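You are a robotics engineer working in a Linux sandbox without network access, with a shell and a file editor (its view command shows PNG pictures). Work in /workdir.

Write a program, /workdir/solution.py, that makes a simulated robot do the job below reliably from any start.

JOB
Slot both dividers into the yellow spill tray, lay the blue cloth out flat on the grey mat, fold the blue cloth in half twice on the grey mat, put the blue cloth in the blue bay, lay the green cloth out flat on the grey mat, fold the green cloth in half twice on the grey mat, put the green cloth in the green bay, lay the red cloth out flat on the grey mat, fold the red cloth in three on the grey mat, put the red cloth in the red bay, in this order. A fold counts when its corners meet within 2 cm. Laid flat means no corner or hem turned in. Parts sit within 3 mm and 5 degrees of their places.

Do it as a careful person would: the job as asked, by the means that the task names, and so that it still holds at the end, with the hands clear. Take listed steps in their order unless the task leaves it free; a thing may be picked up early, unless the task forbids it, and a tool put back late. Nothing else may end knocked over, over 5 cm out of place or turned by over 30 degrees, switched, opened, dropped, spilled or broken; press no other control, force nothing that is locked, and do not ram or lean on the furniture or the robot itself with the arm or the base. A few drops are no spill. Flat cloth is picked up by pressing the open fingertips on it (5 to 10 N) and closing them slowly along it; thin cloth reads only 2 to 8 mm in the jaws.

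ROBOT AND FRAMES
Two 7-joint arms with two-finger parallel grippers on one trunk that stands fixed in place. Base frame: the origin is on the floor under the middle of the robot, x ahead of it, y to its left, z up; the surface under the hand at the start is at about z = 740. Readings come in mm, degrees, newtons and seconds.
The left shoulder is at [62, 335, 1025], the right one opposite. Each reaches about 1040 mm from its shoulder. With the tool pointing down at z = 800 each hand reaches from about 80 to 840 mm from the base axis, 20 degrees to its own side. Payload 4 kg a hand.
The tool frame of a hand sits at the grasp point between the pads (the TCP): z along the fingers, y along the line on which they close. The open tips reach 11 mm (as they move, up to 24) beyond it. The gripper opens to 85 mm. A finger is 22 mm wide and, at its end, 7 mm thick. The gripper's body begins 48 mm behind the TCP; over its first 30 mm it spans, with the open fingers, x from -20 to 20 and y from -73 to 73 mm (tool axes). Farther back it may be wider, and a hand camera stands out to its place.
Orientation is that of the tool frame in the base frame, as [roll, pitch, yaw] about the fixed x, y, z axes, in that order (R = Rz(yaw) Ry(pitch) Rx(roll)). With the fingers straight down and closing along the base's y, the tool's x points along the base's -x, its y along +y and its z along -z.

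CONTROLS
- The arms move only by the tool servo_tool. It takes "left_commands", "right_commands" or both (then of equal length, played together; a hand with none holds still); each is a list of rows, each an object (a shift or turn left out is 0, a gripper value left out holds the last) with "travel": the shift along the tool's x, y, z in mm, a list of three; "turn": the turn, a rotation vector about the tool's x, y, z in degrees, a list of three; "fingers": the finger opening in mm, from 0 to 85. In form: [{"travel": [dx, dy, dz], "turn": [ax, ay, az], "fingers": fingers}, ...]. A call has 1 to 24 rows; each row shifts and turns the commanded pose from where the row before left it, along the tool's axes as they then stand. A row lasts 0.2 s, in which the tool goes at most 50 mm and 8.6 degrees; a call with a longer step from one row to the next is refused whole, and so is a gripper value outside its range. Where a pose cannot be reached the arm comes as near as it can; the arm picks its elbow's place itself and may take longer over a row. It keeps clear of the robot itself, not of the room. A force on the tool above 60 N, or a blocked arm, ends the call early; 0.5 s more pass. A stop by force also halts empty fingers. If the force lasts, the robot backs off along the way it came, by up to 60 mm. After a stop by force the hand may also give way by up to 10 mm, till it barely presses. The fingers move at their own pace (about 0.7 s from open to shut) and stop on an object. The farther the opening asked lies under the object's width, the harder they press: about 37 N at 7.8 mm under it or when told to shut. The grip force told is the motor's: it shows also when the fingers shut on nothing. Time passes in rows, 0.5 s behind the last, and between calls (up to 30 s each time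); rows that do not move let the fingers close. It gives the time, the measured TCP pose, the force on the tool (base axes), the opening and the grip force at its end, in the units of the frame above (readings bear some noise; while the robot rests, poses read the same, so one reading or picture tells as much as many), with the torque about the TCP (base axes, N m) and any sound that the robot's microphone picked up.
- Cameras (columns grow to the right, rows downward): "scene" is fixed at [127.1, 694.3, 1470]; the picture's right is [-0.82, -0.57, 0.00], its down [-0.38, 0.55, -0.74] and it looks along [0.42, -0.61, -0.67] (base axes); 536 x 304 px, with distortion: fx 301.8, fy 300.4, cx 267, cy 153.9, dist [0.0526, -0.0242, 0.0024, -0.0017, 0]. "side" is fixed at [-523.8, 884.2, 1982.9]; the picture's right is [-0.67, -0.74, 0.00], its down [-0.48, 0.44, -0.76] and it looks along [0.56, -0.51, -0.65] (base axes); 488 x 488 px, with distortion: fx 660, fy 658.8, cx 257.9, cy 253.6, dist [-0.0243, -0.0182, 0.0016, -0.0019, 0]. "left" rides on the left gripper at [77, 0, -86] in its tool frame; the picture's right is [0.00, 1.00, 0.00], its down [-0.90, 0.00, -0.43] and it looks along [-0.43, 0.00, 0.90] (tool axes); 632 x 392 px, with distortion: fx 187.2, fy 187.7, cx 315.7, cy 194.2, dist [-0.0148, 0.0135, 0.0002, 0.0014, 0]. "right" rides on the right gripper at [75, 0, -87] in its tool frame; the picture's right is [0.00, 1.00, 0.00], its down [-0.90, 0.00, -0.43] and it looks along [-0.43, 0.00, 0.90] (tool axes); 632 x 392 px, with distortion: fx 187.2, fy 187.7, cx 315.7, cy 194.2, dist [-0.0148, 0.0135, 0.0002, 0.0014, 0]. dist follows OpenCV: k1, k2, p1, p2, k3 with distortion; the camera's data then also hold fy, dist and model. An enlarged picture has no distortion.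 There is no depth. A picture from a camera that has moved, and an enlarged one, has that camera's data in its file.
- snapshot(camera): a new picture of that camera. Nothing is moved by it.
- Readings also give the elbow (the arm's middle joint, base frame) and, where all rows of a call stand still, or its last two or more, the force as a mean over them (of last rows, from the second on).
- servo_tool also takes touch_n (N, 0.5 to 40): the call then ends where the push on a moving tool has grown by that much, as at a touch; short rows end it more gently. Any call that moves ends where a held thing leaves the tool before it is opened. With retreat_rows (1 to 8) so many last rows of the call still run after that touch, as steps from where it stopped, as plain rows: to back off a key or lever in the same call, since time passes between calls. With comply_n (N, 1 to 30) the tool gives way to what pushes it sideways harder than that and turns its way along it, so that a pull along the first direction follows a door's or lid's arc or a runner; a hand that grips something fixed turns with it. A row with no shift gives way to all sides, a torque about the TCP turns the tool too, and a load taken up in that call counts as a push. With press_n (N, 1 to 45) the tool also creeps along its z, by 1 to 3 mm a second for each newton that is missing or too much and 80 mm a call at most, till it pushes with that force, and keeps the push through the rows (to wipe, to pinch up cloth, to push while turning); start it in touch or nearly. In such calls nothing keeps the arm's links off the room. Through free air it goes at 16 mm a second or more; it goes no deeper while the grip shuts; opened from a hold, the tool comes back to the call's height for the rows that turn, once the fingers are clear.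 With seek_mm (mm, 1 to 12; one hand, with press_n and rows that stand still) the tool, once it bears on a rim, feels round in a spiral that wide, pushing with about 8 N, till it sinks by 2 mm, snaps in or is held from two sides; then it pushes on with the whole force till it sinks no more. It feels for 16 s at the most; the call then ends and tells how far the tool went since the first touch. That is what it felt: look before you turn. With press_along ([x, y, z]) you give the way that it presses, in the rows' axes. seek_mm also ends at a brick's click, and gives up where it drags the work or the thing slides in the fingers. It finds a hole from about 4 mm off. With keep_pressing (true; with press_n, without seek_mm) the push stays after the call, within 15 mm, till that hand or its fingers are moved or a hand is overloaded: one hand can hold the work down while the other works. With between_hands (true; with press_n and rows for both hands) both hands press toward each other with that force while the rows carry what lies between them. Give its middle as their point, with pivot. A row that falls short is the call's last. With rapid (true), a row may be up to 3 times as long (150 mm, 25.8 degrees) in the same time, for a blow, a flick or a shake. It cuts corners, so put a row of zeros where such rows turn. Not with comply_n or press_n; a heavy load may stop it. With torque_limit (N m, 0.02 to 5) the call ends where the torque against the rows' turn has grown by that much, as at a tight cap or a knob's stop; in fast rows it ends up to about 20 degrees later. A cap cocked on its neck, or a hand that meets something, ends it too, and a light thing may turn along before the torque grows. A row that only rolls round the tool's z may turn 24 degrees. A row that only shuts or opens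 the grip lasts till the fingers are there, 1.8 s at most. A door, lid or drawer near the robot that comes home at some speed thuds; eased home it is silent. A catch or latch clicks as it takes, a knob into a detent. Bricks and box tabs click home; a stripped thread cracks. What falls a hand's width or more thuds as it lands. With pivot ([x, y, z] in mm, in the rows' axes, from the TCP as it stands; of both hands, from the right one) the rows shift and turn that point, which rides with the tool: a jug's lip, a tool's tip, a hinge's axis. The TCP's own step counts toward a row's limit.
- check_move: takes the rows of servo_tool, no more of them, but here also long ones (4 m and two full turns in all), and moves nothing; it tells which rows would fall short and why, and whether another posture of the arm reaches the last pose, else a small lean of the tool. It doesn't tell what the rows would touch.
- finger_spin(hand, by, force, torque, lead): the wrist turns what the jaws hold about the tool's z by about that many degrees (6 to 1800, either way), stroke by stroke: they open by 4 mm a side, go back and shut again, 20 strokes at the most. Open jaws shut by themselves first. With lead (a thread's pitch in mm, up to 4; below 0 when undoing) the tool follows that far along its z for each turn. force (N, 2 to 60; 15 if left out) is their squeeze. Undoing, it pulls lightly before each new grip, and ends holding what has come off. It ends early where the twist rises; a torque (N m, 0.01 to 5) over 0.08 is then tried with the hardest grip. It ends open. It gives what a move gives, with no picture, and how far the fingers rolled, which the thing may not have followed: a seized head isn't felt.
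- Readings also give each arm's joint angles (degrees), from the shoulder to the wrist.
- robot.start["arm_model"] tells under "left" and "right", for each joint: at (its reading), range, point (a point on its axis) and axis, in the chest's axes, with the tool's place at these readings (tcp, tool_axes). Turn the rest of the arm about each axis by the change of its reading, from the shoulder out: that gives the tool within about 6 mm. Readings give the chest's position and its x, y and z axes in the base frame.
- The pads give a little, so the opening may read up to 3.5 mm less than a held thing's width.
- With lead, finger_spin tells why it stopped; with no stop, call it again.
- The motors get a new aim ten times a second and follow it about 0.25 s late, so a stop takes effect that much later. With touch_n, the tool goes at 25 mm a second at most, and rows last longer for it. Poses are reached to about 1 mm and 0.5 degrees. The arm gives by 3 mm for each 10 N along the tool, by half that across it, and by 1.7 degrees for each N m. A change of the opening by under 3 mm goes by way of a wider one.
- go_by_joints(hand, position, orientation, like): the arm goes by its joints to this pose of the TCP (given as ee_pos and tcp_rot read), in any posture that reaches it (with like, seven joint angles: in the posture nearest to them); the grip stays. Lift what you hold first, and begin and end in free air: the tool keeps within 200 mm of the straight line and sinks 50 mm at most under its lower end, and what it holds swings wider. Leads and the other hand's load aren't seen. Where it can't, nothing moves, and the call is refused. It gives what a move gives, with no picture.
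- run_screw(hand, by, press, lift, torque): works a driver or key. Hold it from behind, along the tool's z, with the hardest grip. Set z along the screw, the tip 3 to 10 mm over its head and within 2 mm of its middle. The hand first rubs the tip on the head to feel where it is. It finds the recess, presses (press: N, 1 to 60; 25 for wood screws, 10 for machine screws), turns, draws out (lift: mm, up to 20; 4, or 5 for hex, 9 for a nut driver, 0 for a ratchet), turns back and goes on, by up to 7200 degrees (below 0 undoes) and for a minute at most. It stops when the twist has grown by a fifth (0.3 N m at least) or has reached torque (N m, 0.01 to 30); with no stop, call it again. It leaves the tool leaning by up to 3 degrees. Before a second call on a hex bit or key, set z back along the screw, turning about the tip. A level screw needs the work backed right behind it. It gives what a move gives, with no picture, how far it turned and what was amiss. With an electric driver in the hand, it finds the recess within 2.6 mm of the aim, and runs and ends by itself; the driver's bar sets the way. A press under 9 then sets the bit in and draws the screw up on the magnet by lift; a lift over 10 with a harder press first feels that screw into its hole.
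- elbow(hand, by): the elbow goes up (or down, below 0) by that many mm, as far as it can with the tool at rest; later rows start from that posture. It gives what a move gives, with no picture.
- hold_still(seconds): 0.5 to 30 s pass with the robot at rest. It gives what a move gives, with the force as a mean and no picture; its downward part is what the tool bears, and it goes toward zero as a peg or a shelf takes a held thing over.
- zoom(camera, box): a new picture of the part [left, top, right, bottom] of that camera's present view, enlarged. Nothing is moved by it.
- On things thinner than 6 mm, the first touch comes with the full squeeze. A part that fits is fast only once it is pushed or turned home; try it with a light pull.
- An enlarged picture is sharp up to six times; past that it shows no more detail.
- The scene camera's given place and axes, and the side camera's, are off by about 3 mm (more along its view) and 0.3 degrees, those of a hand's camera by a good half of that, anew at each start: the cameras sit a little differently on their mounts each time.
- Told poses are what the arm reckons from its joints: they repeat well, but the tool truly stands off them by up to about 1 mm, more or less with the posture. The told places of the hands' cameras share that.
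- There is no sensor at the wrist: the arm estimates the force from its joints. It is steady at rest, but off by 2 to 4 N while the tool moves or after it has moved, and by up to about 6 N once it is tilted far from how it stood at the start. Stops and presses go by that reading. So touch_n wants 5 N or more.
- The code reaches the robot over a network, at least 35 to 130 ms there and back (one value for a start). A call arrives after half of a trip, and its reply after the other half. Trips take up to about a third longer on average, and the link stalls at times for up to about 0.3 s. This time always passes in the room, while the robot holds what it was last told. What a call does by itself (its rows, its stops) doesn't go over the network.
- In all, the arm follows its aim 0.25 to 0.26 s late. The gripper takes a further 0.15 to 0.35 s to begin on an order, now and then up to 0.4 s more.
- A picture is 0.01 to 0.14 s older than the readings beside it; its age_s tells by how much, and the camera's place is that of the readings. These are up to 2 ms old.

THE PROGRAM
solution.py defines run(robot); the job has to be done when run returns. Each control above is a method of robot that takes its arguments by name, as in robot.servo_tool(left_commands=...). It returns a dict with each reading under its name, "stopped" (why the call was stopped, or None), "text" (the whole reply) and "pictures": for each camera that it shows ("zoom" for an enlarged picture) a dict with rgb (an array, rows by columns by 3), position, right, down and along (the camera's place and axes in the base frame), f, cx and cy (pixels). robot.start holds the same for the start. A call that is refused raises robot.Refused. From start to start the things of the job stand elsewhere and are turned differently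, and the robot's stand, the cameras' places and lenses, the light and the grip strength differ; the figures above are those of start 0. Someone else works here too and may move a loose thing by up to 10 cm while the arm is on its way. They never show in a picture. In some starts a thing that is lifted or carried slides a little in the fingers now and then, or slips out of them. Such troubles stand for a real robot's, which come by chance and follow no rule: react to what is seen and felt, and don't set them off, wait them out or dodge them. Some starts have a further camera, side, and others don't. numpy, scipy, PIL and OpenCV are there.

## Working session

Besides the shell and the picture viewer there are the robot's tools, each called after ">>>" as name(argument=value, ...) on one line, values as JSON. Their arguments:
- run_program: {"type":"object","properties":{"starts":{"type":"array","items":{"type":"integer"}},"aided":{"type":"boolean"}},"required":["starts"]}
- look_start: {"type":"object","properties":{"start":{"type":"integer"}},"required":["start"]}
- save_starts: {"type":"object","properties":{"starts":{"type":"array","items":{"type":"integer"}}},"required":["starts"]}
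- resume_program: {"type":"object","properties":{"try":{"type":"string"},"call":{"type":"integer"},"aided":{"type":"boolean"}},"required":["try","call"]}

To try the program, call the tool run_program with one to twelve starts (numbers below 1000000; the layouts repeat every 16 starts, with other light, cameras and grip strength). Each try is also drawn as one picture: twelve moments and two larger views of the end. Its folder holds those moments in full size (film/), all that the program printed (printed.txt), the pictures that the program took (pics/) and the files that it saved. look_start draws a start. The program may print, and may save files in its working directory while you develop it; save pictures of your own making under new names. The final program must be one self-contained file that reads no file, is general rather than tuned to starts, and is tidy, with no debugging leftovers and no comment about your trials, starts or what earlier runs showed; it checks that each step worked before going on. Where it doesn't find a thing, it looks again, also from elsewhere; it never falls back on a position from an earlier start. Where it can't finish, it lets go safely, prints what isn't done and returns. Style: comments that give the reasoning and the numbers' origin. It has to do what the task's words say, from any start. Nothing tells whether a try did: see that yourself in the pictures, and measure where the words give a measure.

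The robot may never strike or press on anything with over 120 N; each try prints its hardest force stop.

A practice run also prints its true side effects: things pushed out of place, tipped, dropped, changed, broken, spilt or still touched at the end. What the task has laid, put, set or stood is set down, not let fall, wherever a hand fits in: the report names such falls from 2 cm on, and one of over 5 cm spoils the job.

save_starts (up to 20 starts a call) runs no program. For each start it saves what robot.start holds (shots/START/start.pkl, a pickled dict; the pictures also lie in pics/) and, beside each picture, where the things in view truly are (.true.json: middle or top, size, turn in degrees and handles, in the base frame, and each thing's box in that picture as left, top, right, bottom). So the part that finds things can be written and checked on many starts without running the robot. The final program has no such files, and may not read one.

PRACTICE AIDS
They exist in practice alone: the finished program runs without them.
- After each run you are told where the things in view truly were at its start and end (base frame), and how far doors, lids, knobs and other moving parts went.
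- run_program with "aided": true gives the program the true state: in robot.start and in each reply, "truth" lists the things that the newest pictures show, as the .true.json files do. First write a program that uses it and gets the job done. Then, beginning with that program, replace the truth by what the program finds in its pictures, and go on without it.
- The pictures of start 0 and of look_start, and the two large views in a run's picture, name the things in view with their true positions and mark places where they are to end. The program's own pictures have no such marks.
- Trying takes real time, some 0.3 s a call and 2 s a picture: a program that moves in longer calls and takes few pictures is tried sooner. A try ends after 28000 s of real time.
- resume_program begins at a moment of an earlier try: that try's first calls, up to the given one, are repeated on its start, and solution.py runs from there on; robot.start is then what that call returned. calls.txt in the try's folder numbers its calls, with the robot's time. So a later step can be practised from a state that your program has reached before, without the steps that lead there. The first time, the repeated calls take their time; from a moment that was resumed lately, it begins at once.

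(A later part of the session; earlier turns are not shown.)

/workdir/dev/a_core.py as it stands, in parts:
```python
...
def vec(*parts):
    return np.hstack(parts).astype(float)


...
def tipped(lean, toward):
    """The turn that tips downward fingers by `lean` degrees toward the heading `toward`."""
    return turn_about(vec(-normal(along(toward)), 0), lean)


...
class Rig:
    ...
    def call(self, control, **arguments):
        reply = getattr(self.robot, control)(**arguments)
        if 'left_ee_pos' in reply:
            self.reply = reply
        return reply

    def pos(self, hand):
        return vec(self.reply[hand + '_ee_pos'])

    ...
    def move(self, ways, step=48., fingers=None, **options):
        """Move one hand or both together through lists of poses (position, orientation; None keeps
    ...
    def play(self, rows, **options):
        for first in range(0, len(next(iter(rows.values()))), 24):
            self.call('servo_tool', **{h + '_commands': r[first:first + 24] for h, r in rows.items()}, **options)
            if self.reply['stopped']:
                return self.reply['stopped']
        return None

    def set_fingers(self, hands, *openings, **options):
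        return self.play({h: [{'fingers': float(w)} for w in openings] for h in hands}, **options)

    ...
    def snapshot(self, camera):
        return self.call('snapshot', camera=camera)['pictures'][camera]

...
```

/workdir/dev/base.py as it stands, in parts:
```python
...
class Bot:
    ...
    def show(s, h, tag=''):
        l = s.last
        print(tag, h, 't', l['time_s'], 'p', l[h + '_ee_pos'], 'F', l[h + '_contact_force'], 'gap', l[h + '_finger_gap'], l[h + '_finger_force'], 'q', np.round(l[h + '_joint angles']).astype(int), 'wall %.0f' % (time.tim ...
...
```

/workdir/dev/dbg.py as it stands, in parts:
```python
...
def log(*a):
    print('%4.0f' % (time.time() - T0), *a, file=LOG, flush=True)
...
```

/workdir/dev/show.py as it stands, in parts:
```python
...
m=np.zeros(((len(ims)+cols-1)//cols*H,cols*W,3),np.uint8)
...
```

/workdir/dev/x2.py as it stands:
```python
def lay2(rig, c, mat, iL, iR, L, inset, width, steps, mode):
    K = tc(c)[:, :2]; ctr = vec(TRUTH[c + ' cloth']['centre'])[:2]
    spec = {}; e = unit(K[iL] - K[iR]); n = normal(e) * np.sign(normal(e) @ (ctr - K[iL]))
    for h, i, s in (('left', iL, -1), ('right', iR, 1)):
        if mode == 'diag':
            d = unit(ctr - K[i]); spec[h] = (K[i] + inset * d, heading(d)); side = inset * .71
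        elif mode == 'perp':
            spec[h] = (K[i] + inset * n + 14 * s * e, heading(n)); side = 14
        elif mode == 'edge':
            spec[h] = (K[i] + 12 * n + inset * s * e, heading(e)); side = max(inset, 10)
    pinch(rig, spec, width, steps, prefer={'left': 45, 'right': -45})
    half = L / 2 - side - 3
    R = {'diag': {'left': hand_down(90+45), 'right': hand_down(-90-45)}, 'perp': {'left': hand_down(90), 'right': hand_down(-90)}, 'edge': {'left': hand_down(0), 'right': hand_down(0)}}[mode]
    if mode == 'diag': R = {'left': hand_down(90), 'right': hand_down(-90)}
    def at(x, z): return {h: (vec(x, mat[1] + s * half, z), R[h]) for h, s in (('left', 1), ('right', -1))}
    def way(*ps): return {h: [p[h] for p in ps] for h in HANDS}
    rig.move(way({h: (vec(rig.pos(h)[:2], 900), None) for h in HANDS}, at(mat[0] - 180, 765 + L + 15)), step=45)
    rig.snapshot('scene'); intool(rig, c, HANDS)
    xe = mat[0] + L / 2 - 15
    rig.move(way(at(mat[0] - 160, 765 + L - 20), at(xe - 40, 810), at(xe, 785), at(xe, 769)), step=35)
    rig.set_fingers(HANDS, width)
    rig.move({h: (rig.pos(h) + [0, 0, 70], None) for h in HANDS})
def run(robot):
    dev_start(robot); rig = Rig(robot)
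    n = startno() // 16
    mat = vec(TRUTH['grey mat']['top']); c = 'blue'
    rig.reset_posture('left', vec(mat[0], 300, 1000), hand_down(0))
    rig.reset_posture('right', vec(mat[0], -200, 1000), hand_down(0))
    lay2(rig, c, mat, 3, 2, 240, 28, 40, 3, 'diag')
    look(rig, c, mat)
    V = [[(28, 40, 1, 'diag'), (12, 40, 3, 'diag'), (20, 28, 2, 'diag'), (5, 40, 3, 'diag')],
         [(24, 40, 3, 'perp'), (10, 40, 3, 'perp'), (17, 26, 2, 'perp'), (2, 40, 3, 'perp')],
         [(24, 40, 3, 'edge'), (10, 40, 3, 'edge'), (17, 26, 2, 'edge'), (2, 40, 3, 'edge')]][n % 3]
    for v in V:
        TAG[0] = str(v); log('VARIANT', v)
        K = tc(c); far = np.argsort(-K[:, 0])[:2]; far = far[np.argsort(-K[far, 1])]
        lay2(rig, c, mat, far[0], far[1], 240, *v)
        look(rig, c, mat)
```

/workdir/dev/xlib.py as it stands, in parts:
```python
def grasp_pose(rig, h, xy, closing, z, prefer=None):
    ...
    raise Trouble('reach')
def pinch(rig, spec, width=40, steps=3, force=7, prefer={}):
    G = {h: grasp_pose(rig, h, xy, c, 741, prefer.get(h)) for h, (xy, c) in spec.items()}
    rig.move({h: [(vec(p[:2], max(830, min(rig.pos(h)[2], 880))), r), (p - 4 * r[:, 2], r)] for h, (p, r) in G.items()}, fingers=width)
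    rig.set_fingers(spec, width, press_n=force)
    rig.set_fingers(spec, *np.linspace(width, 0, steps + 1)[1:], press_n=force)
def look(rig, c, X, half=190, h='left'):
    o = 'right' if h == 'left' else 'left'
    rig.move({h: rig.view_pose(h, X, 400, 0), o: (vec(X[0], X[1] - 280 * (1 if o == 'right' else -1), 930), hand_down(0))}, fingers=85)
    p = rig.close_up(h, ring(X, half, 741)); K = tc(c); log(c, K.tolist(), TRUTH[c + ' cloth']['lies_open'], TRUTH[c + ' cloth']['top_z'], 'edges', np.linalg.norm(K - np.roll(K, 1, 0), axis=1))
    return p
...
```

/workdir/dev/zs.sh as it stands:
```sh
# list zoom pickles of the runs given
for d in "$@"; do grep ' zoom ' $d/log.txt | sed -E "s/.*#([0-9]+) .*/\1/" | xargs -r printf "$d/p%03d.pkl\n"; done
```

>>> run_program(starts=[1,17], aided=true)

```text
start 1: the program ran to its end; ended at 122 s after 58 calls; force stops 0; side effects: blue cloth is still touched; picture: runs/007_start1/film.png
truly, at the start (base frame, mm): long divider middle [771.0, -281.0, 765.0], turned -108.0 degrees; short divider middle [729.0, -267.0, 765.0], turned -108.0 degrees; blue cloth middle [445.0, 393.0, 754.0], its own corners [[407.0, 454.0, 741.0], [381.0, 362.0, 741.0], [520.0, 265.0, 746.0], [518.0, 496.0, 741.0]], 48% lying open; grey mat top [475.0, 10.0, 741.0], turned -90.0 degrees; blue bay top [419.0, -272.0, 744.0], turned -90.0 degrees; green cloth middle [697.0, 333.0, 754.0], its own corners [[696.0, 364.0, 741.0], [770.0, 334.0, 741.0], [719.0, 409.0, 769.0], [597.0, 367.0, 741.0]], 27% lying open; green bay top [590.0, -272.0, 744.0], turned -90.0 degrees; red cloth middle [757.0, 106.0, 757.0], its own corners [[735.0, 132.0, 741.0], [772.0, -6.0, 742.0], [715.0, 162.0, 759.0], [721.0, 220.0, 741.0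]], 23% lying open; red bay top [505.0, -424.0, 744.0], turned -90.0 degrees; spill tray middle [505.0, -340.0, 757.0], turned -90.0 degrees; divider stand middle [750.0, -274.0, 748.0], turned -108.0 degrees
truly, at the end (base frame, mm): long divider middle [771.0, -281.0, 765.0], turned -108.0 degrees; short divider middle [729.0, -267.0, 765.0], turned -108.0 degrees; blue cloth middle [482.0, 384.0, 750.0], its own corners [[382.0, 480.0, 741.0], [373.0, 379.0, 751.0], [544.0, 249.0, 741.0], [591.0, 474.0, 742.0]], 67% lying open; grey mat top [475.0, 10.0, 741.0], turned -90.0 degrees; blue bay top [419.0, -272.0, 744.0], turned -90.0 degrees; green cloth middle [697.0, 333.0, 754.0], its own corners [[696.0, 364.0, 741.0], [770.0, 334.0, 741.0], [719.0, 409.0, 769.0], [597.0, 367.0, 741.0]], 27% lying open; green bay top [590.0, -272.0, 744.0], turned -90.0 degrees; red cloth middle [757.0, 106.0, 757.0], its own corners [[735.0, 132.0, 741.0], [772.0, -6.0, 742.0], [715.0, 162.0, 759.0], [721.0, 220.0, 741.0]], 23% lying open; red bay top [505.0, -424.0, 744.0], turned -90.0 degrees; spill tray middle [505.0, -340.0, 757.0], turned -90.0 degrees; divider stand middle [750.0, -274.0, 748.0], turned -108.0 degrees

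start 17: the program ran to its end; ended at 108 s after 58 calls; force stops 0; side effects: blue cloth is still touched; picture: runs/007_start17/film.png
truly, at the start (base frame, mm): long divider middle [771.0, -281.0, 765.0], turned -108.0 degrees; short divider middle [729.0, -267.0, 765.0], turned -108.0 degrees; blue cloth middle [445.0, 393.0, 754.0], its own corners [[407.0, 454.0, 741.0], [381.0, 362.0, 741.0], [520.0, 265.0, 746.0], [518.0, 496.0, 741.0]], 48% lying open; grey mat top [475.0, 10.0, 741.0], turned -90.0 degrees; blue bay top [419.0, -272.0, 744.0], turned -90.0 degrees; green cloth middle [697.0, 333.0, 754.0], its own corners [[696.0, 364.0, 741.0], [770.0, 334.0, 741.0], [719.0, 409.0, 769.0], [597.0, 367.0, 741.0]], 27% lying open; green bay top [590.0, -272.0, 744.0], turned -90.0 degrees; red cloth middle [757.0, 106.0, 757.0], its own corners [[735.0, 132.0, 741.0], [772.0, -6.0, 742.0], [715.0, 162.0, 759.0], [721.0, 220.0, 741.0]], 23% lying open; red bay top [505.0, -424.0, 744.0], turned -90.0 degrees; spill tray middle [505.0, -340.0, 757.0], turned -90.0 degrees; divider stand middle [750.0, -274.0, 748.0], turned -108.0 degrees
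truly, at the end (base frame, mm): long divider middle [771.0, -281.0, 765.0], turned -108.0 degrees; short divider middle [729.0, -267.0, 765.0], turned -108.0 degrees; blue cloth middle [489.0, 395.0, 748.0], its own corners [[378.0, 494.0, 741.0], [380.0, 364.0, 745.0], [572.0, 259.0, 755.0], [604.0, 487.0, 741.0]], 72% lying open; grey mat top [475.0, 10.0, 741.0], turned -90.0 degrees; blue bay top [419.0, -272.0, 744.0], turned -90.0 degrees; green cloth middle [697.0, 332.0, 754.0], its own corners [[696.0, 364.0, 741.0], [770.0, 334.0, 741.0], [719.0, 409.0, 769.0], [596.0, 364.0, 741.0]], 27% lying open; green bay top [590.0, -272.0, 744.0], turned -90.0 degrees; red cloth middle [757.0, 106.0, 757.0], its own corners [[735.0, 132.0, 741.0], [772.0, -6.0, 742.0], [715.0, 162.0, 759.0], [721.0, 220.0, 741.0]], 23% lying open; red bay top [505.0, -424.0, 744.0], turned -90.0 degrees; spill tray middle [505.0, -340.0, 757.0], turned -90.0 degrees; divider stand middle [750.0, -274.0, 748.0], turned -108.0 degrees
```

```bash
cd /workdir; for s in 1 17; do sed -E 's/ q=\[[^]]*\]//; s/p=\[ *[0-9.]+ +[0-9.]+ +/z=[/' runs/007_start$s/log.txt | grep -v zoom | awk '/VARIANT/{printf "\n%s %s %s: ",$3,$4,$5; next} {$1=""; gsub(/#[0-9]+/,""); gsub(/\{.press_n.: [0-9]+\}/,"P"); gsub(/F=\[ *[-0-9.]+ +[-0-9.]+ +/,"F["); gsub(/ L /," "); printf "%s;",$0}' | cut -c1-420; done; RAW=1 python3 dev/show.py 4 420 $(sh dev/zs.sh runs/007_start1 runs/007_start17)
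```

```text
 /workdir/runs/007_start1;  t=7.9 {'hand': 'left'} z=[949.6] F[1.2] gap=85.1;  snapshot left;
A 28 40:  corner [518. 496. 741.];  t=10.6 z=[768.2] F[-2.5] gap=40.3;  t=11.8 {'touch_n': 5} z=[763.6] F[-0.2] gap=40.3 !! stopped in row 4 (left hand): the force on the tool changed by as much as was asked; the commanded pose now lies on the row's line, as far along as the tool got;  t=20.2 P z=[764.8] F[8.1] gap=2.9;  t=21.1 z=[795.3] F[-2. ] gap=2.6; corner in tool left [ 2.9 -5.7 30.4];  t=22.2 z=[767.4] F[-2.7]
B 28 40:  corner [521. 265. 745.];  t=27.2 z=[768.5] F[-0.7] gap=40.3;  t=29.3 P z=[763.3] F[5.9] gap=40.6;  t=34.9 P z=[765. ] F[8.1] gap=1.9;  t=35.8 z=[795.7] F[-2.3] gap=1.9; corner in tool left [ 6.6 13.2 28.7];  t=36.8 z=[767.8] F[0.1] gap=1.9;  t=38.9 z=[767.8] F[-0.7] gap=45.1;
C 28 40:  corner [540. 492. 741.];  t=42.2 z=[767.5] F[-0.7] gap=40.0;  t=44.4 P z=[763. ] F[8.1] gap=40.3;  t=51.5 P z=[764.9] F[6.9] gap=2.6;  t=52.5 z=[795.5] F[-2.1] gap=2.6; corner in tool left [-2.5 -7.3 31.5];  t=53.5 z=[767.8] F[-1.4] gap=2.6;  t=54.9 z=[767.8] F[-1.8] gap=45.1;
D 28 40:  corner [524. 263. 744.];  t=58.0 z=[767.4] F[-1.2] gap=40.0;  t=59.0 z=[763.6] F[-0.5] gap=40.3;  t=64.5 z=[765. ] F[3.3] gap=2.6;  t=65.5 z=[796.8] F[0.2] gap=2.6; corner in tool left [ 0.8 2.2 26.8];  t=66.5 z=[768.5] F[-1.3] gap=2.6;  t=67.9 z=[768.5] F[-1.2] gap=44.5;
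E 28 40:  corner [554. 488. 742.];  t=71.0 z=[767.5] F[-0.2] gap=40.3;  t=72.0 z=[763.2] F[2.8] gap=40.6;  t=76.5 z=[765. ] F[3.8] gap=2.6;  t=77.5 z=[796.7] F[-1.3] gap=2.6; corner in tool left [-0.1 -7.8 30.7];  t=78.5 z=[768.4] F[0.2] gap=2.6;  t=80.4 z=[768.4] F[-0.7] gap=45.1;
F 28 40:  corner [532. 259. 743.];  t=83.5 z=[768. ] F[-3.2] gap=40.0;  t=85.7 P z=[763. ] F[11.8] gap=40.6;  t=88.4 P z=[764.8] F[12.9] gap=1.9;  t=89.4 z=[792. ] F[-1.6] gap=1.9; corner in tool left [-4.2 8.2 34. ];  t=90.4 z=[768.1] F[1.7] gap=1.9;  t=91.8 z=[768.3] F[0. ] gap=44.8;
G 28 40:  corner [571. 478. 742.];  t=95.1 z=[767. ] F[0. ] gap=40.0;  t=97.3 P z=[763.3] F[4.2] gap=40.3;  t=102.8 P z=[764.9] F[4. ] gap=3.2;  t=103.8 z=[797.8] F[-2.6] gap=2.9; corner in tool left [-1.6 -8.3 30.8];  t=104.8 z=[768.1] F[-1.3] gap=2.9;  t=106.6 z=[767.9] F[-0.2] gap=44.8;
B 38 60:  corner [541. 255. 741.];  t=110.0 z=[767.6] F[-3.6] gap=60.2;  t=112.1 P z=[759.6] F[6.2] gap=60.5;  t=117.8 P z=[765. ] F[8.2] gap=4.5;  t=119.2 z=[794.9] F[-2.9] gap=2.6; corner in tool left [-3.1 8.1 33.9];  t=120.2 z=[769.1] F[0. ] gap=2.6;  t=121.8 z=[768.7] F[-2.5] gap=65.6;
 /workdir/runs/007_start17;  t=7.9 {'hand': 'left'} z=[950.2] F[-0.4] gap=85.3;  snapshot left;
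B 12 40:  corner [518. 496. 741.];  t=10.6 z=[768.2] F[0.3] gap=39.5;  t=12.8 P z=[764. ] F[7. ] gap=40.0;  t=14.2 P z=[765.6] F[7.2] gap=2.1;  t=15.2 z=[797. ] F[-0.5] gap=2.1; corner in tool left [ 1.9 -5.2 30. ];  t=16.3 z=[768.1] F[-0.7] gap=2.1;  t=17.9 z=[768.1] F[-1. ] gap=45.2;
C 12 40:  corner [523. 267. 745.];  t=21.1 z=[767.2] F[-0.7] gap=40.3;  t=23.3 P z=[763.9] F[6.9] gap=40.8;  t=30.3 P z=[765.7] F[6.8] gap=1.6;  t=31.3 z=[797.2] F[-0.4] gap=1.6; corner in tool left [ 3.8 0.5 20.2];  t=32.4 z=[768.7] F[-0.1] gap=1.6;  t=33.8 z=[768.9] F[-0.3] gap=45.2;
B 20 30:  corner [540. 497. 741.];  t=37.1 z=[767.6] F[0.6] gap=30.4;  t=39.4 P z=[765.1] F[7. ] gap=30.4;  t=45.0 P z=[765.6] F[7.2] gap=2.3;  t=46.1 z=[797.5] F[0.2] gap=2.3; corner in tool left [ 1.2 -4.8 30.5];  t=47.2 z=[767.9] F[1. ] gap=2.3;  t=48.6 z=[767.9] F[1. ] gap=35.6;
C 20 30:  corner [531. 265. 746.];  t=52.0 z=[768.3] F[-0.1] gap=30.4;  t=54.2 P z=[764.9] F[7.5] gap=30.7;  t=56.6 P z=[765.7] F[6.8] gap=1.6;  t=57.6 z=[797.4] F[-1.1] gap=1.6; corner in tool left [ 8. 13.1 28.4];  t=58.7 z=[768.2] F[-0.1] gap=1.6;  t=60.1 z=[768.1] F[0.2] gap=34.8;
B 4 40:  corner [555. 488. 741.];  t=63.5 z=[767.2] F[0.5] gap=39.5;  t=65.7 P z=[763.6] F[6.6] gap=40.0;  t=67.1 P z=[765.6] F[6.3] gap=2.3;  t=68.1 z=[796.6] F[0.2] gap=2.3; corner in tool left [-3.4 -0.3 24.6];  t=69.5 z=[768. ] F[-0.1] gap=2.3;  t=71.4 z=[768.3] F[-0.1] gap=45.2;
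C 4 40:  corner [546. 266. 746.];  t=74.8 z=[768.9] F[0.1] gap=40.3;  t=77.0 P z=[764. ] F[6.9] gap=40.3;  t=79.4 P z=[765.9] F[6.7] gap=1.6;  t=80.4 z=[796.9] F[0.2] gap=1.6; corner in tool left [ 0.8 0.8 21.9];  t=81.5 z=[769.4] F[-0.3] gap=1.6;  t=83.3 z=[769.4] F[-0.5] gap=44.7;
B 20 60:  corner [575. 494. 741.];  t=86.7 z=[766.4] F[-0.4] gap=59.5;  t=88.9 P z=[760.1] F[7.8] gap=60.3;  t=90.9 P z=[765.5] F[7.8] gap=2.9;  t=91.9 z=[796.7] F[-0.8] gap=2.9; corner in tool left [-0.6 -0. 23.7];  t=93.0 z=[768.3] F[0.3] gap=2.9;  t=94.8 z=[768.3] F[0.1] gap=64.7;
C 20 60:  corner [566. 269. 749.];  t=98.2 z=[768.6] F[0.7] gap=60.1;  t=100.4 P z=[760.2] F[7.1] gap=60.3;  t=104.4 P z=[765.6] F[6.2] gap=2.3;  t=105.4 z=[796.8] F[-0.2] gap=2.3; corner in tool left [-0.3 1.2 17.8];  t=106.5 z=[768.8] F[0.5] gap=2.3;  t=108.1 z=[768.7] F[0.2] gap=64.7;
```

View /tmp/m.png

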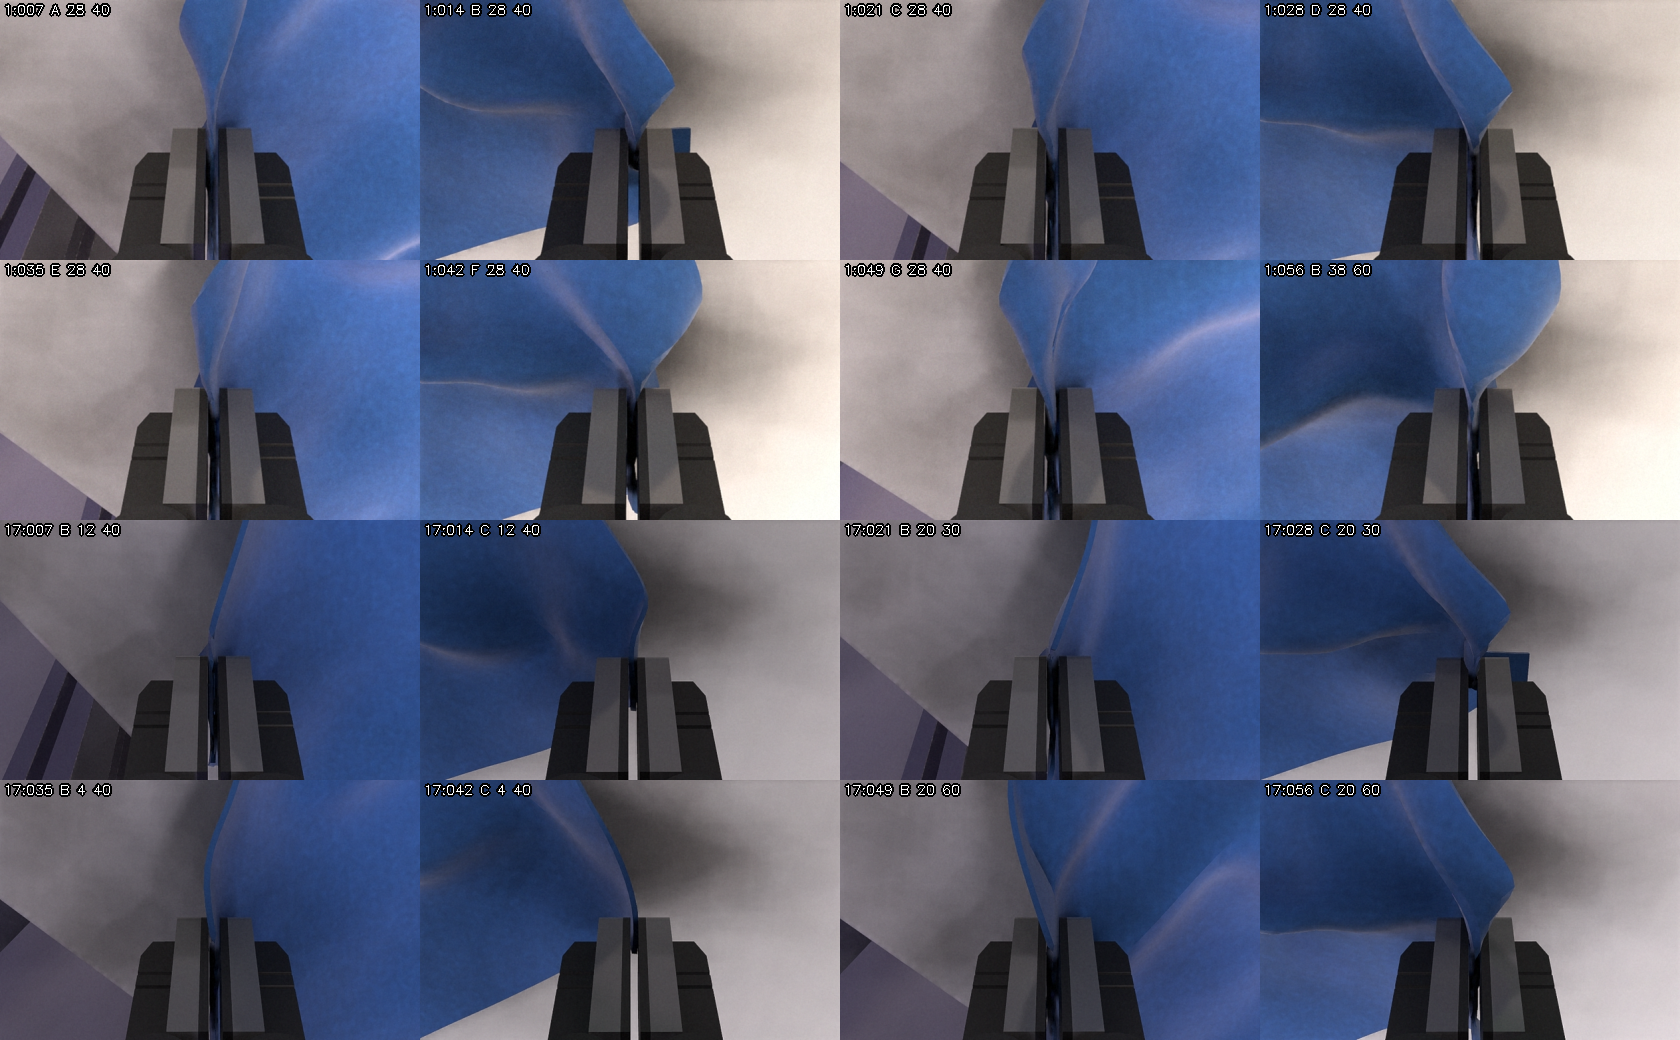

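```bash
cd /workdir
python3 - <<'E'
s=open('dev/xlib.py').read()
a=s.index('def pinch'); b=s.index('def look')
s=s[:a]+'''def pinch(rig, spec, width=40, force=7, prefer={}, z=741, lean=None):
    G = {h: grasp_pose(rig, h, xy, c, z, prefer.get(h)) for h, (xy, c) in spec.items()}
    if lean:
        G = {h: (p + 24 * r[:, 2] - 24 * (tipped(*lean) @ r)[:, 2] + [0, 0, 11 * np.sin(np.radians(abs(lean[0])))], tipped(*lean) @ r) for h, (p, r) in G.items()}
    rig.move({h: [(vec(p[:2], max(830, min(rig.pos(h)[2], 880))), r), (p + [0, 0, 2], r)] for h, (p, r) in G.items()}, fingers=width)
    rig.set_fingers(spec, *[width] * 6, press_n=force)
    rig.play({h: [{'fingers': 0., 'travel': [0, 0, .01]}] + [{'travel': [0, 0, .01]}] * 4 for h in spec}, press_n=force)
'''+s[b:]
open('dev/xlib.py','w').write(s)
s=open('dev/x2.py').read()
s=s.replace("pinch(rig, spec, width, steps, prefer","pinch(rig, spec, width, prefer").replace("side = inset * .71","side = (inset + width / 2) * .35")
s=s.replace("rig.snapshot('scene'); ","")
s=s.replace("lay2(rig, c, mat, 3, 2, 240, 28, 40, 3, 'diag')","lay2(rig, c, mat, 3, 2, 230, 20, 40, 3, 'diag')").replace('far[1], 240','far[1], 230')
s=s.replace("[[(28, 40, 1, 'diag'), (12, 40, 3, 'diag'), (20, 28, 2, 'diag'), (5, 40, 3, 'diag')],","[[(28, 40, 1, 'diag'), (12, 40, 3, 'diag'), (4, 40, 3, 'diag')],").replace("(17, 26, 2, 'perp'), ","").replace("(17, 26, 2, 'edge'), ","")
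open('dev/x2.py','w').write(s)
E
cat dev/a_core.py dev/dbg.py dev/xlib.py dev/x2.py > solution.py
```

```text
(no output)
```

>>> run_program(starts=[9,25,41], aided=true)

```text
start 9: the program ran to its end; ended at 119 s after 38 calls; force stops 0; side effects: none; picture: runs/008_start9/film.png
truly, at the start (base frame, mm): long divider middle [811.0, -153.0, 760.0], turned -128.0 degrees; short divider middle [691.0, -164.0, 765.0], turned -94.0 degrees; blue cloth middle [404.0, 391.0, 756.0], its own corners [[366.0, 468.0, 741.0], [356.0, 356.0, 741.0], [481.0, 275.0, 745.0], [495.0, 463.0, 741.0]], 41% lying open; grey mat top [425.0, 110.0, 741.0], turned -90.0 degrees; blue bay top [369.0, -172.0, 744.0], turned -90.0 degrees; green cloth middle [737.0, 438.0, 753.0], its own corners [[755.0, 484.0, 741.0], [806.0, 422.0, 742.0], [733.0, 502.0, 758.0], [650.0, 500.0, 741.0]], 25% lying open; green bay top [540.0, -172.0, 744.0], turned -90.0 degrees; red cloth middle [704.0, 178.0, 758.0], its own corners [[666.0, 199.0, 741.0], [727.0, 85.0, 742.0], [679.0, 218.0, 764.0], [662.0, 293.0, 741.0]], 24% lying open; red bay top [455.0, -324.0, 744.0], turned -90.0 degrees; spill tray middle [455.0, -240.0, 757.0], turned -90.0 degrees; divider stand middle [713.0, -166.0, 748.0], turned -94.0 degrees
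truly, at the end (base frame, mm): long divider middle [811.0, -153.0, 760.0], turned -128.0 degrees; short divider middle [691.0, -164.0, 765.0], turned -94.0 degrees; blue cloth middle [460.0, 101.0, 746.0], its own corners [[325.0, 220.0, 742.0], [363.0, -30.0, 743.0], [544.0, -24.0, 752.0], [546.0, 202.0, 742.0]], 80% lying open; grey mat top [425.0, 110.0, 741.0], turned -90.0 degrees; blue bay top [369.0, -172.0, 744.0], turned -90.0 degrees; green cloth middle [737.0, 438.0, 753.0], its own corners [[755.0, 484.0, 741.0], [806.0, 422.0, 742.0], [733.0, 502.0, 758.0], [650.0, 500.0, 741.0]], 25% lying open; green bay top [540.0, -172.0, 744.0], turned -90.0 degrees; red cloth middle [704.0, 178.0, 758.0], its own corners [[666.0, 199.0, 741.0], [727.0, 85.0, 742.0], [679.0, 218.0, 764.0], [662.0, 293.0, 741.0]], 24% lying open; red bay top [455.0, -324.0, 744.0], turned -90.0 degrees; spill tray middle [455.0, -240.0, 757.0], turned -90.0 degrees; divider stand middle [713.0, -166.0, 748.0], turned -94.0 degrees

start 25: the program ran to its end; ended at 102 s after 38 calls; force stops 0; side effects: none; picture: runs/008_start25/film.png
truly, at the start (base frame, mm): long divider middle [811.0, -153.0, 760.0], turned -128.0 degrees; short divider middle [691.0, -164.0, 765.0], turned -94.0 degrees; blue cloth middle [404.0, 391.0, 756.0], its own corners [[366.0, 468.0, 741.0], [356.0, 356.0, 741.0], [481.0, 275.0, 745.0], [495.0, 463.0, 741.0]], 41% lying open; grey mat top [425.0, 110.0, 741.0], turned -90.0 degrees; blue bay top [369.0, -172.0, 744.0], turned -90.0 degrees; green cloth middle [737.0, 438.0, 753.0], its own corners [[755.0, 484.0, 741.0], [806.0, 422.0, 742.0], [733.0, 502.0, 758.0], [650.0, 500.0, 741.0]], 25% lying open; green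 bay top [540.0, -172.0, 744.0], turned -90.0 degrees; red cloth middle [704.0, 178.0, 758.0], its own corners [[666.0, 199.0, 741.0], [727.0, 85.0, 742.0], [679.0, 218.0, 764.0], [662.0, 293.0, 741.0]], 24% lying open; red bay top [455.0, -324.0, 744.0], turned -90.0 degrees; spill tray middle [455.0, -240.0, 757.0], turned -90.0 degrees; divider stand middle [713.0, -166.0, 748.0], turned -94.0 degrees
truly, at the end (base frame, mm): long divider middle [811.0, -153.0, 760.0], turned -128.0 degrees; short divider middle [691.0, -164.0, 765.0], turned -94.0 degrees; blue cloth middle [438.0, 119.0, 745.0], its own corners [[316.0, -12.0, 743.0], [316.0, 246.0, 742.0], [554.0, 218.0, 775.0], [539.0, 1.0, 747.0]], 88% lying open; grey mat top [425.0, 110.0, 741.0], turned -90.0 degrees; blue bay top [369.0, -172.0, 744.0], turned -90.0 degrees; green cloth middle [737.0, 438.0, 753.0], its own corners [[755.0, 484.0, 741.0], [806.0, 422.0, 742.0], [733.0, 502.0, 758.0], [650.0, 500.0, 741.0]], 25% lying open; green bay top [540.0, -172.0, 744.0], turned -90.0 degrees; red cloth middle [704.0, 178.0, 758.0], its own corners [[666.0, 199.0, 741.0], [727.0, 85.0, 742.0], [679.0, 218.0, 764.0], [662.0, 293.0, 741.0]], 24% lying open; red bay top [455.0, -324.0, 744.0], turned -90.0 degrees; spill tray middle [455.0, -240.0, 757.0], turned -90.0 degrees; divider stand middle [713.0, -166.0, 748.0], turned -94.0 degrees

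start 41: the program ran to its end; ended at 110 s after 38 calls; force stops 1, the hardest at 61 N; side effects: none; picture: runs/008_start41/film.png
truly, at the start (base frame, mm): long divider middle [811.0, -153.0, 760.0], turned -128.0 degrees; short divider middle [691.0, -164.0, 765.0], turned -94.0 degrees; blue cloth middle [404.0, 391.0, 756.0], its own corners [[366.0, 468.0, 741.0], [356.0, 356.0, 741.0], [481.0, 275.0, 745.0], [495.0, 463.0, 741.0]], 41% lying open; grey mat top [425.0, 110.0, 741.0], turned -90.0 degrees; blue bay top [369.0, -172.0, 744.0], turned -90.0 degrees; green cloth middle [737.0, 438.0, 753.0], its own corners [[755.0, 484.0, 741.0], [806.0, 422.0, 742.0], [733.0, 502.0, 758.0], [650.0, 500.0, 741.0]], 25% lying open; green bay top [540.0, -172.0, 744.0], turned -90.0 degrees; red cloth middle [704.0, 178.0, 758.0], its own corners [[666.0, 199.0, 741.0], [727.0, 85.0, 742.0], [679.0, 218.0, 764.0], [662.0, 293.0, 741.0]], 24% lying open; red bay top [455.0, -324.0, 744.0], turned -90.0 degrees; spill tray middle [455.0, -240.0, 757.0], turned -90.0 degrees; divider stand middle [713.0, -166.0, 748.0], turned -94.0 degrees
truly, at the end (base frame, mm): long divider middle [811.0, -153.0, 760.0], turned -128.0 degrees; short divider middle [691.0, -164.0, 765.0], turned -94.0 degrees; blue cloth middle [468.0, 225.0, 755.0], its own corners [[412.0, 258.0, 779.0], [350.0, 219.0, 748.0], [417.0, 281.0, 774.0], [503.0, 193.0, 767.0]], 28% lying open; grey mat top [425.0, 110.0, 741.0], turned -90.0 degrees; blue bay top [369.0, -172.0, 744.0], turned -90.0 degrees; green cloth middle [737.0, 438.0, 753.0], its own corners [[755.0, 484.0, 741.0], [806.0, 422.0, 742.0], [733.0, 502.0, 758.0], [650.0, 500.0, 741.0]],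 25% lying open; green bay top [540.0, -172.0, 744.0], turned -90.0 degrees; red cloth middle [704.0, 178.0, 758.0], its own corners [[666.0, 199.0, 741.0], [727.0, 85.0, 742.0], [679.0, 218.0, 764.0], [662.0, 293.0, 741.0]], 24% lying open; red bay top [455.0, -324.0, 744.0], turned -90.0 degrees; spill tray middle [455.0, -240.0, 757.0], turned -90.0 degrees; divider stand middle [713.0, -166.0, 748.0], turned -94.0 degrees
```

```bash
cd /workdir; sed -n 4,8p runs/008_start9/log.txt | cut -c1-250; for s in 9 25 41; do grep -h -e VARIANT -e blue -e 'in tool' -e '!!' runs/008_start$s/log.txt | sed -E 's/ q=\[[^]]*\]//g' | cut -c1-230; done; python3 dev/show.py 4 400 $(sh dev/zs.sh runs/008_start{9,25,41})
```

```text
  33 #3 t=22.6  L p=[481.  450.2 766.9] F=[ 0.6 -0.4  0.3] gap=39.5 q=[ -2  42  22 109 -26  34 -88] R p=[470.7 289.9 768. ] F=[ 1.2 -1.4  0.2] gap=40.2 q=[ 54  74  -8  28   8  72 -25] 
  41 #4 t=24.4 {'press_n': 7} L p=[481.4 450.4 763.7] F=[-0.8 -0.4  6.9] gap=39.9 q=[ -2  42  22 108 -26  34 -88] R p=[470.5 290.1 765.5] F=[ 0.3 -2.1  6.9] gap=40.9 q=[ 55  74  -8  28   8  72 -26] 
  96 #5 t=30.8 {'press_n': 7} L p=[480.8 449.8 765.7] F=[-1.4 -1.2  6.6] gap=3.1 q=[ -1  42  22 109 -26  34 -88] R p=[471.4 291.9 765.9] F=[ 1.3 -0.2  7.5] gap=1.8 q=[ 55  74  -8  28   8  71 -26] 
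 133 #6 t=35.4  L p=[ 244.8  208.9 1009.1] F=[ 1.  -0.5 -1. ] gap=2.8 q=[  39  -10    5  122    1   67 -124] R p=[ 245.2   10.  1006.4] F=[ 0.   1.2 -0.1] gap=1.0 q=[  73   13   15   99   -4   68 -147] 
 133    corner in tool left [-0.9  0.2 24.1] right [-1.   0.2 22.4]
 133    corner in tool left [-0.9  0.2 24.1] right [-1.   0.2 22.4]
 179 blue [[316.0, 287.0, 742.0], [283.0, 32.0, 742.0], [522.0, 15.0, 748.0], [537.0, 209.0, 742.0]] 0.8 768.0 edges [234.4 257.1 239.7 194.7]
 179 VARIANT (28, 40, 1, 'diag')
 271    corner in tool left [ 0.6 17.4 34.3] right [ 4.9 -0.1 36.3]
 315 blue [[325.0, 255.0, 742.0], [341.0, -3.0, 743.0], [527.0, 13.0, 743.0], [557.0, 207.0, 742.0]] 0.83 774.0 edges [236.9 258.5 186.7 196.3]
 315 VARIANT (12, 40, 3, 'diag')
 379    corner in tool left [ 8.3  0.3 24.4] right [-9.3 -0.  19.4]
 415 blue [[328.0, 167.0, 742.0], [378.0, -19.0, 742.0], [522.0, -41.0, 757.0], [570.0, 155.0, 742.0]] 0.68 769.0 edges [242.3 192.6 146.4 202.3]
 415 VARIANT (4, 40, 3, 'diag')
 455    corner in tool left [ 2.9  0.1 22. ] right [13.  -0.2 14.1]
 489 blue [[325.0, 220.0, 742.0], [363.0, -30.0, 743.0], [544.0, -24.0, 752.0], [546.0, 202.0, 742.0]] 0.8 765.0 edges [221.7 252.9 181.3 226.2]
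  85    corner in tool left [-0.9 11.  29.8] right [-195.1  -10.3   25.9]
 121 blue [[328.0, 241.0, 758.0], [300.0, 306.0, 742.0], [321.0, 210.0, 763.0], [542.0, 205.0, 742.0]] 0.49 775.0 edges [217.6  72.6 100.5 222.1]
 121 VARIANT (24, 40, 3, 'perp')
 191    corner in tool left [-12.4  -1.5  12.6] right [19.3 -1.6 34.3]
 249 blue [[369.0, 184.0, 743.0], [443.0, 165.0, 743.0], [547.0, 183.0, 776.0], [530.0, 16.0, 750.0]] 0.34 780.0 edges [232.8  76.4 110.6 169.9]
 249 VARIANT (10, 40, 3, 'perp')
 307    corner in tool left [ 9.3 -0.5 -1.9] right [  0.4 -10.2  30.2]
 350 #26 t=77.5  L p=[521.  190.1 779.4] F=[0.2 0.2 1.4] gap=40.3 R p=[524.3  -7.8 765.6] F=[-0.7 -0.5  0.8] gap=39.5 !! left hand out of reach, approached as far as the arm can: row 1 (row 1: the arm can't take that pose from thi
 361 blue [[369.0, 161.0, 743.0], [437.0, 161.0, 745.0], [536.0, 196.0, 787.0], [560.0, 36.0, 742.0]] 0.36 788.0 edges [228.3  68.  113.1 167.9]
 361 VARIANT (2, 40, 3, 'perp')
 409    corner in tool left [-2.1 -0.5  2.5] right [20.2  0.2 21.1]
 446 blue [[316.0, -12.0, 743.0], [316.0, 246.0, 742.0], [554.0, 218.0, 775.0], [539.0, 1.0, 747.0]] 0.88 775.0 edges [223.4 258.  241.9 219.3]
  79    corner in tool left [-0.9 12.  26.8] right [-195.9  -11.7   25.5]
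 120 blue [[339.0, 221.0, 762.0], [323.0, 304.0, 741.0], [329.0, 79.0, 743.0], [543.0, 203.0, 742.0]] 0.57 774.0 edges [205.8  87.1 225.1 247.3]
 120 VARIANT (24, 40, 3, 'edge')
 212    corner in tool left [ 20.   27.9 125.5] right [-10.6  -9.9  25. ]
 271 blue [[437.0, 96.0, 742.0], [444.0, 228.0, 742.0], [397.0, 161.0, 745.0], [521.0, 52.0, 766.0]] 0.36 785.0 edges [ 97.8 132.2  81.9 166.4]
 271 VARIANT (10, 40, 3, 'edge')
 325    corner in tool left [-19.  203.   17.4] right [-19.6  -0.1  18.7]
 364 blue [[406.0, -82.0, 741.0], [379.0, 39.0, 743.0], [329.0, -30.0, 742.0], [520.0, 5.0, 772.0]] 0.34 785.0 edges [146.7 124.   85.2 196.5]
 364 VARIANT (2, 40, 3, 'edge')
 373 #30 t=90.7  L p=[503.2  19.8 770. ] F=[2.9 2.3 1.6] gap=40.3 R p=[398.5 -72.1 790.4] F=[ 0.3 -0.5 -1.1] gap=42.5 !! stopped in row 20 (right hand): the force on the tool passed its limit at 61 N (the readings are from after t
 422    corner in tool left [-26.4   5.1   8.2] right [ -27.  -199.8   10.5]
 457 blue [[412.0, 258.0, 779.0], [350.0, 219.0, 748.0], [417.0, 281.0, 774.0], [503.0, 193.0, 767.0]] 0.28 781.0 edges [112.5  79.5  94.9 123.2]
```

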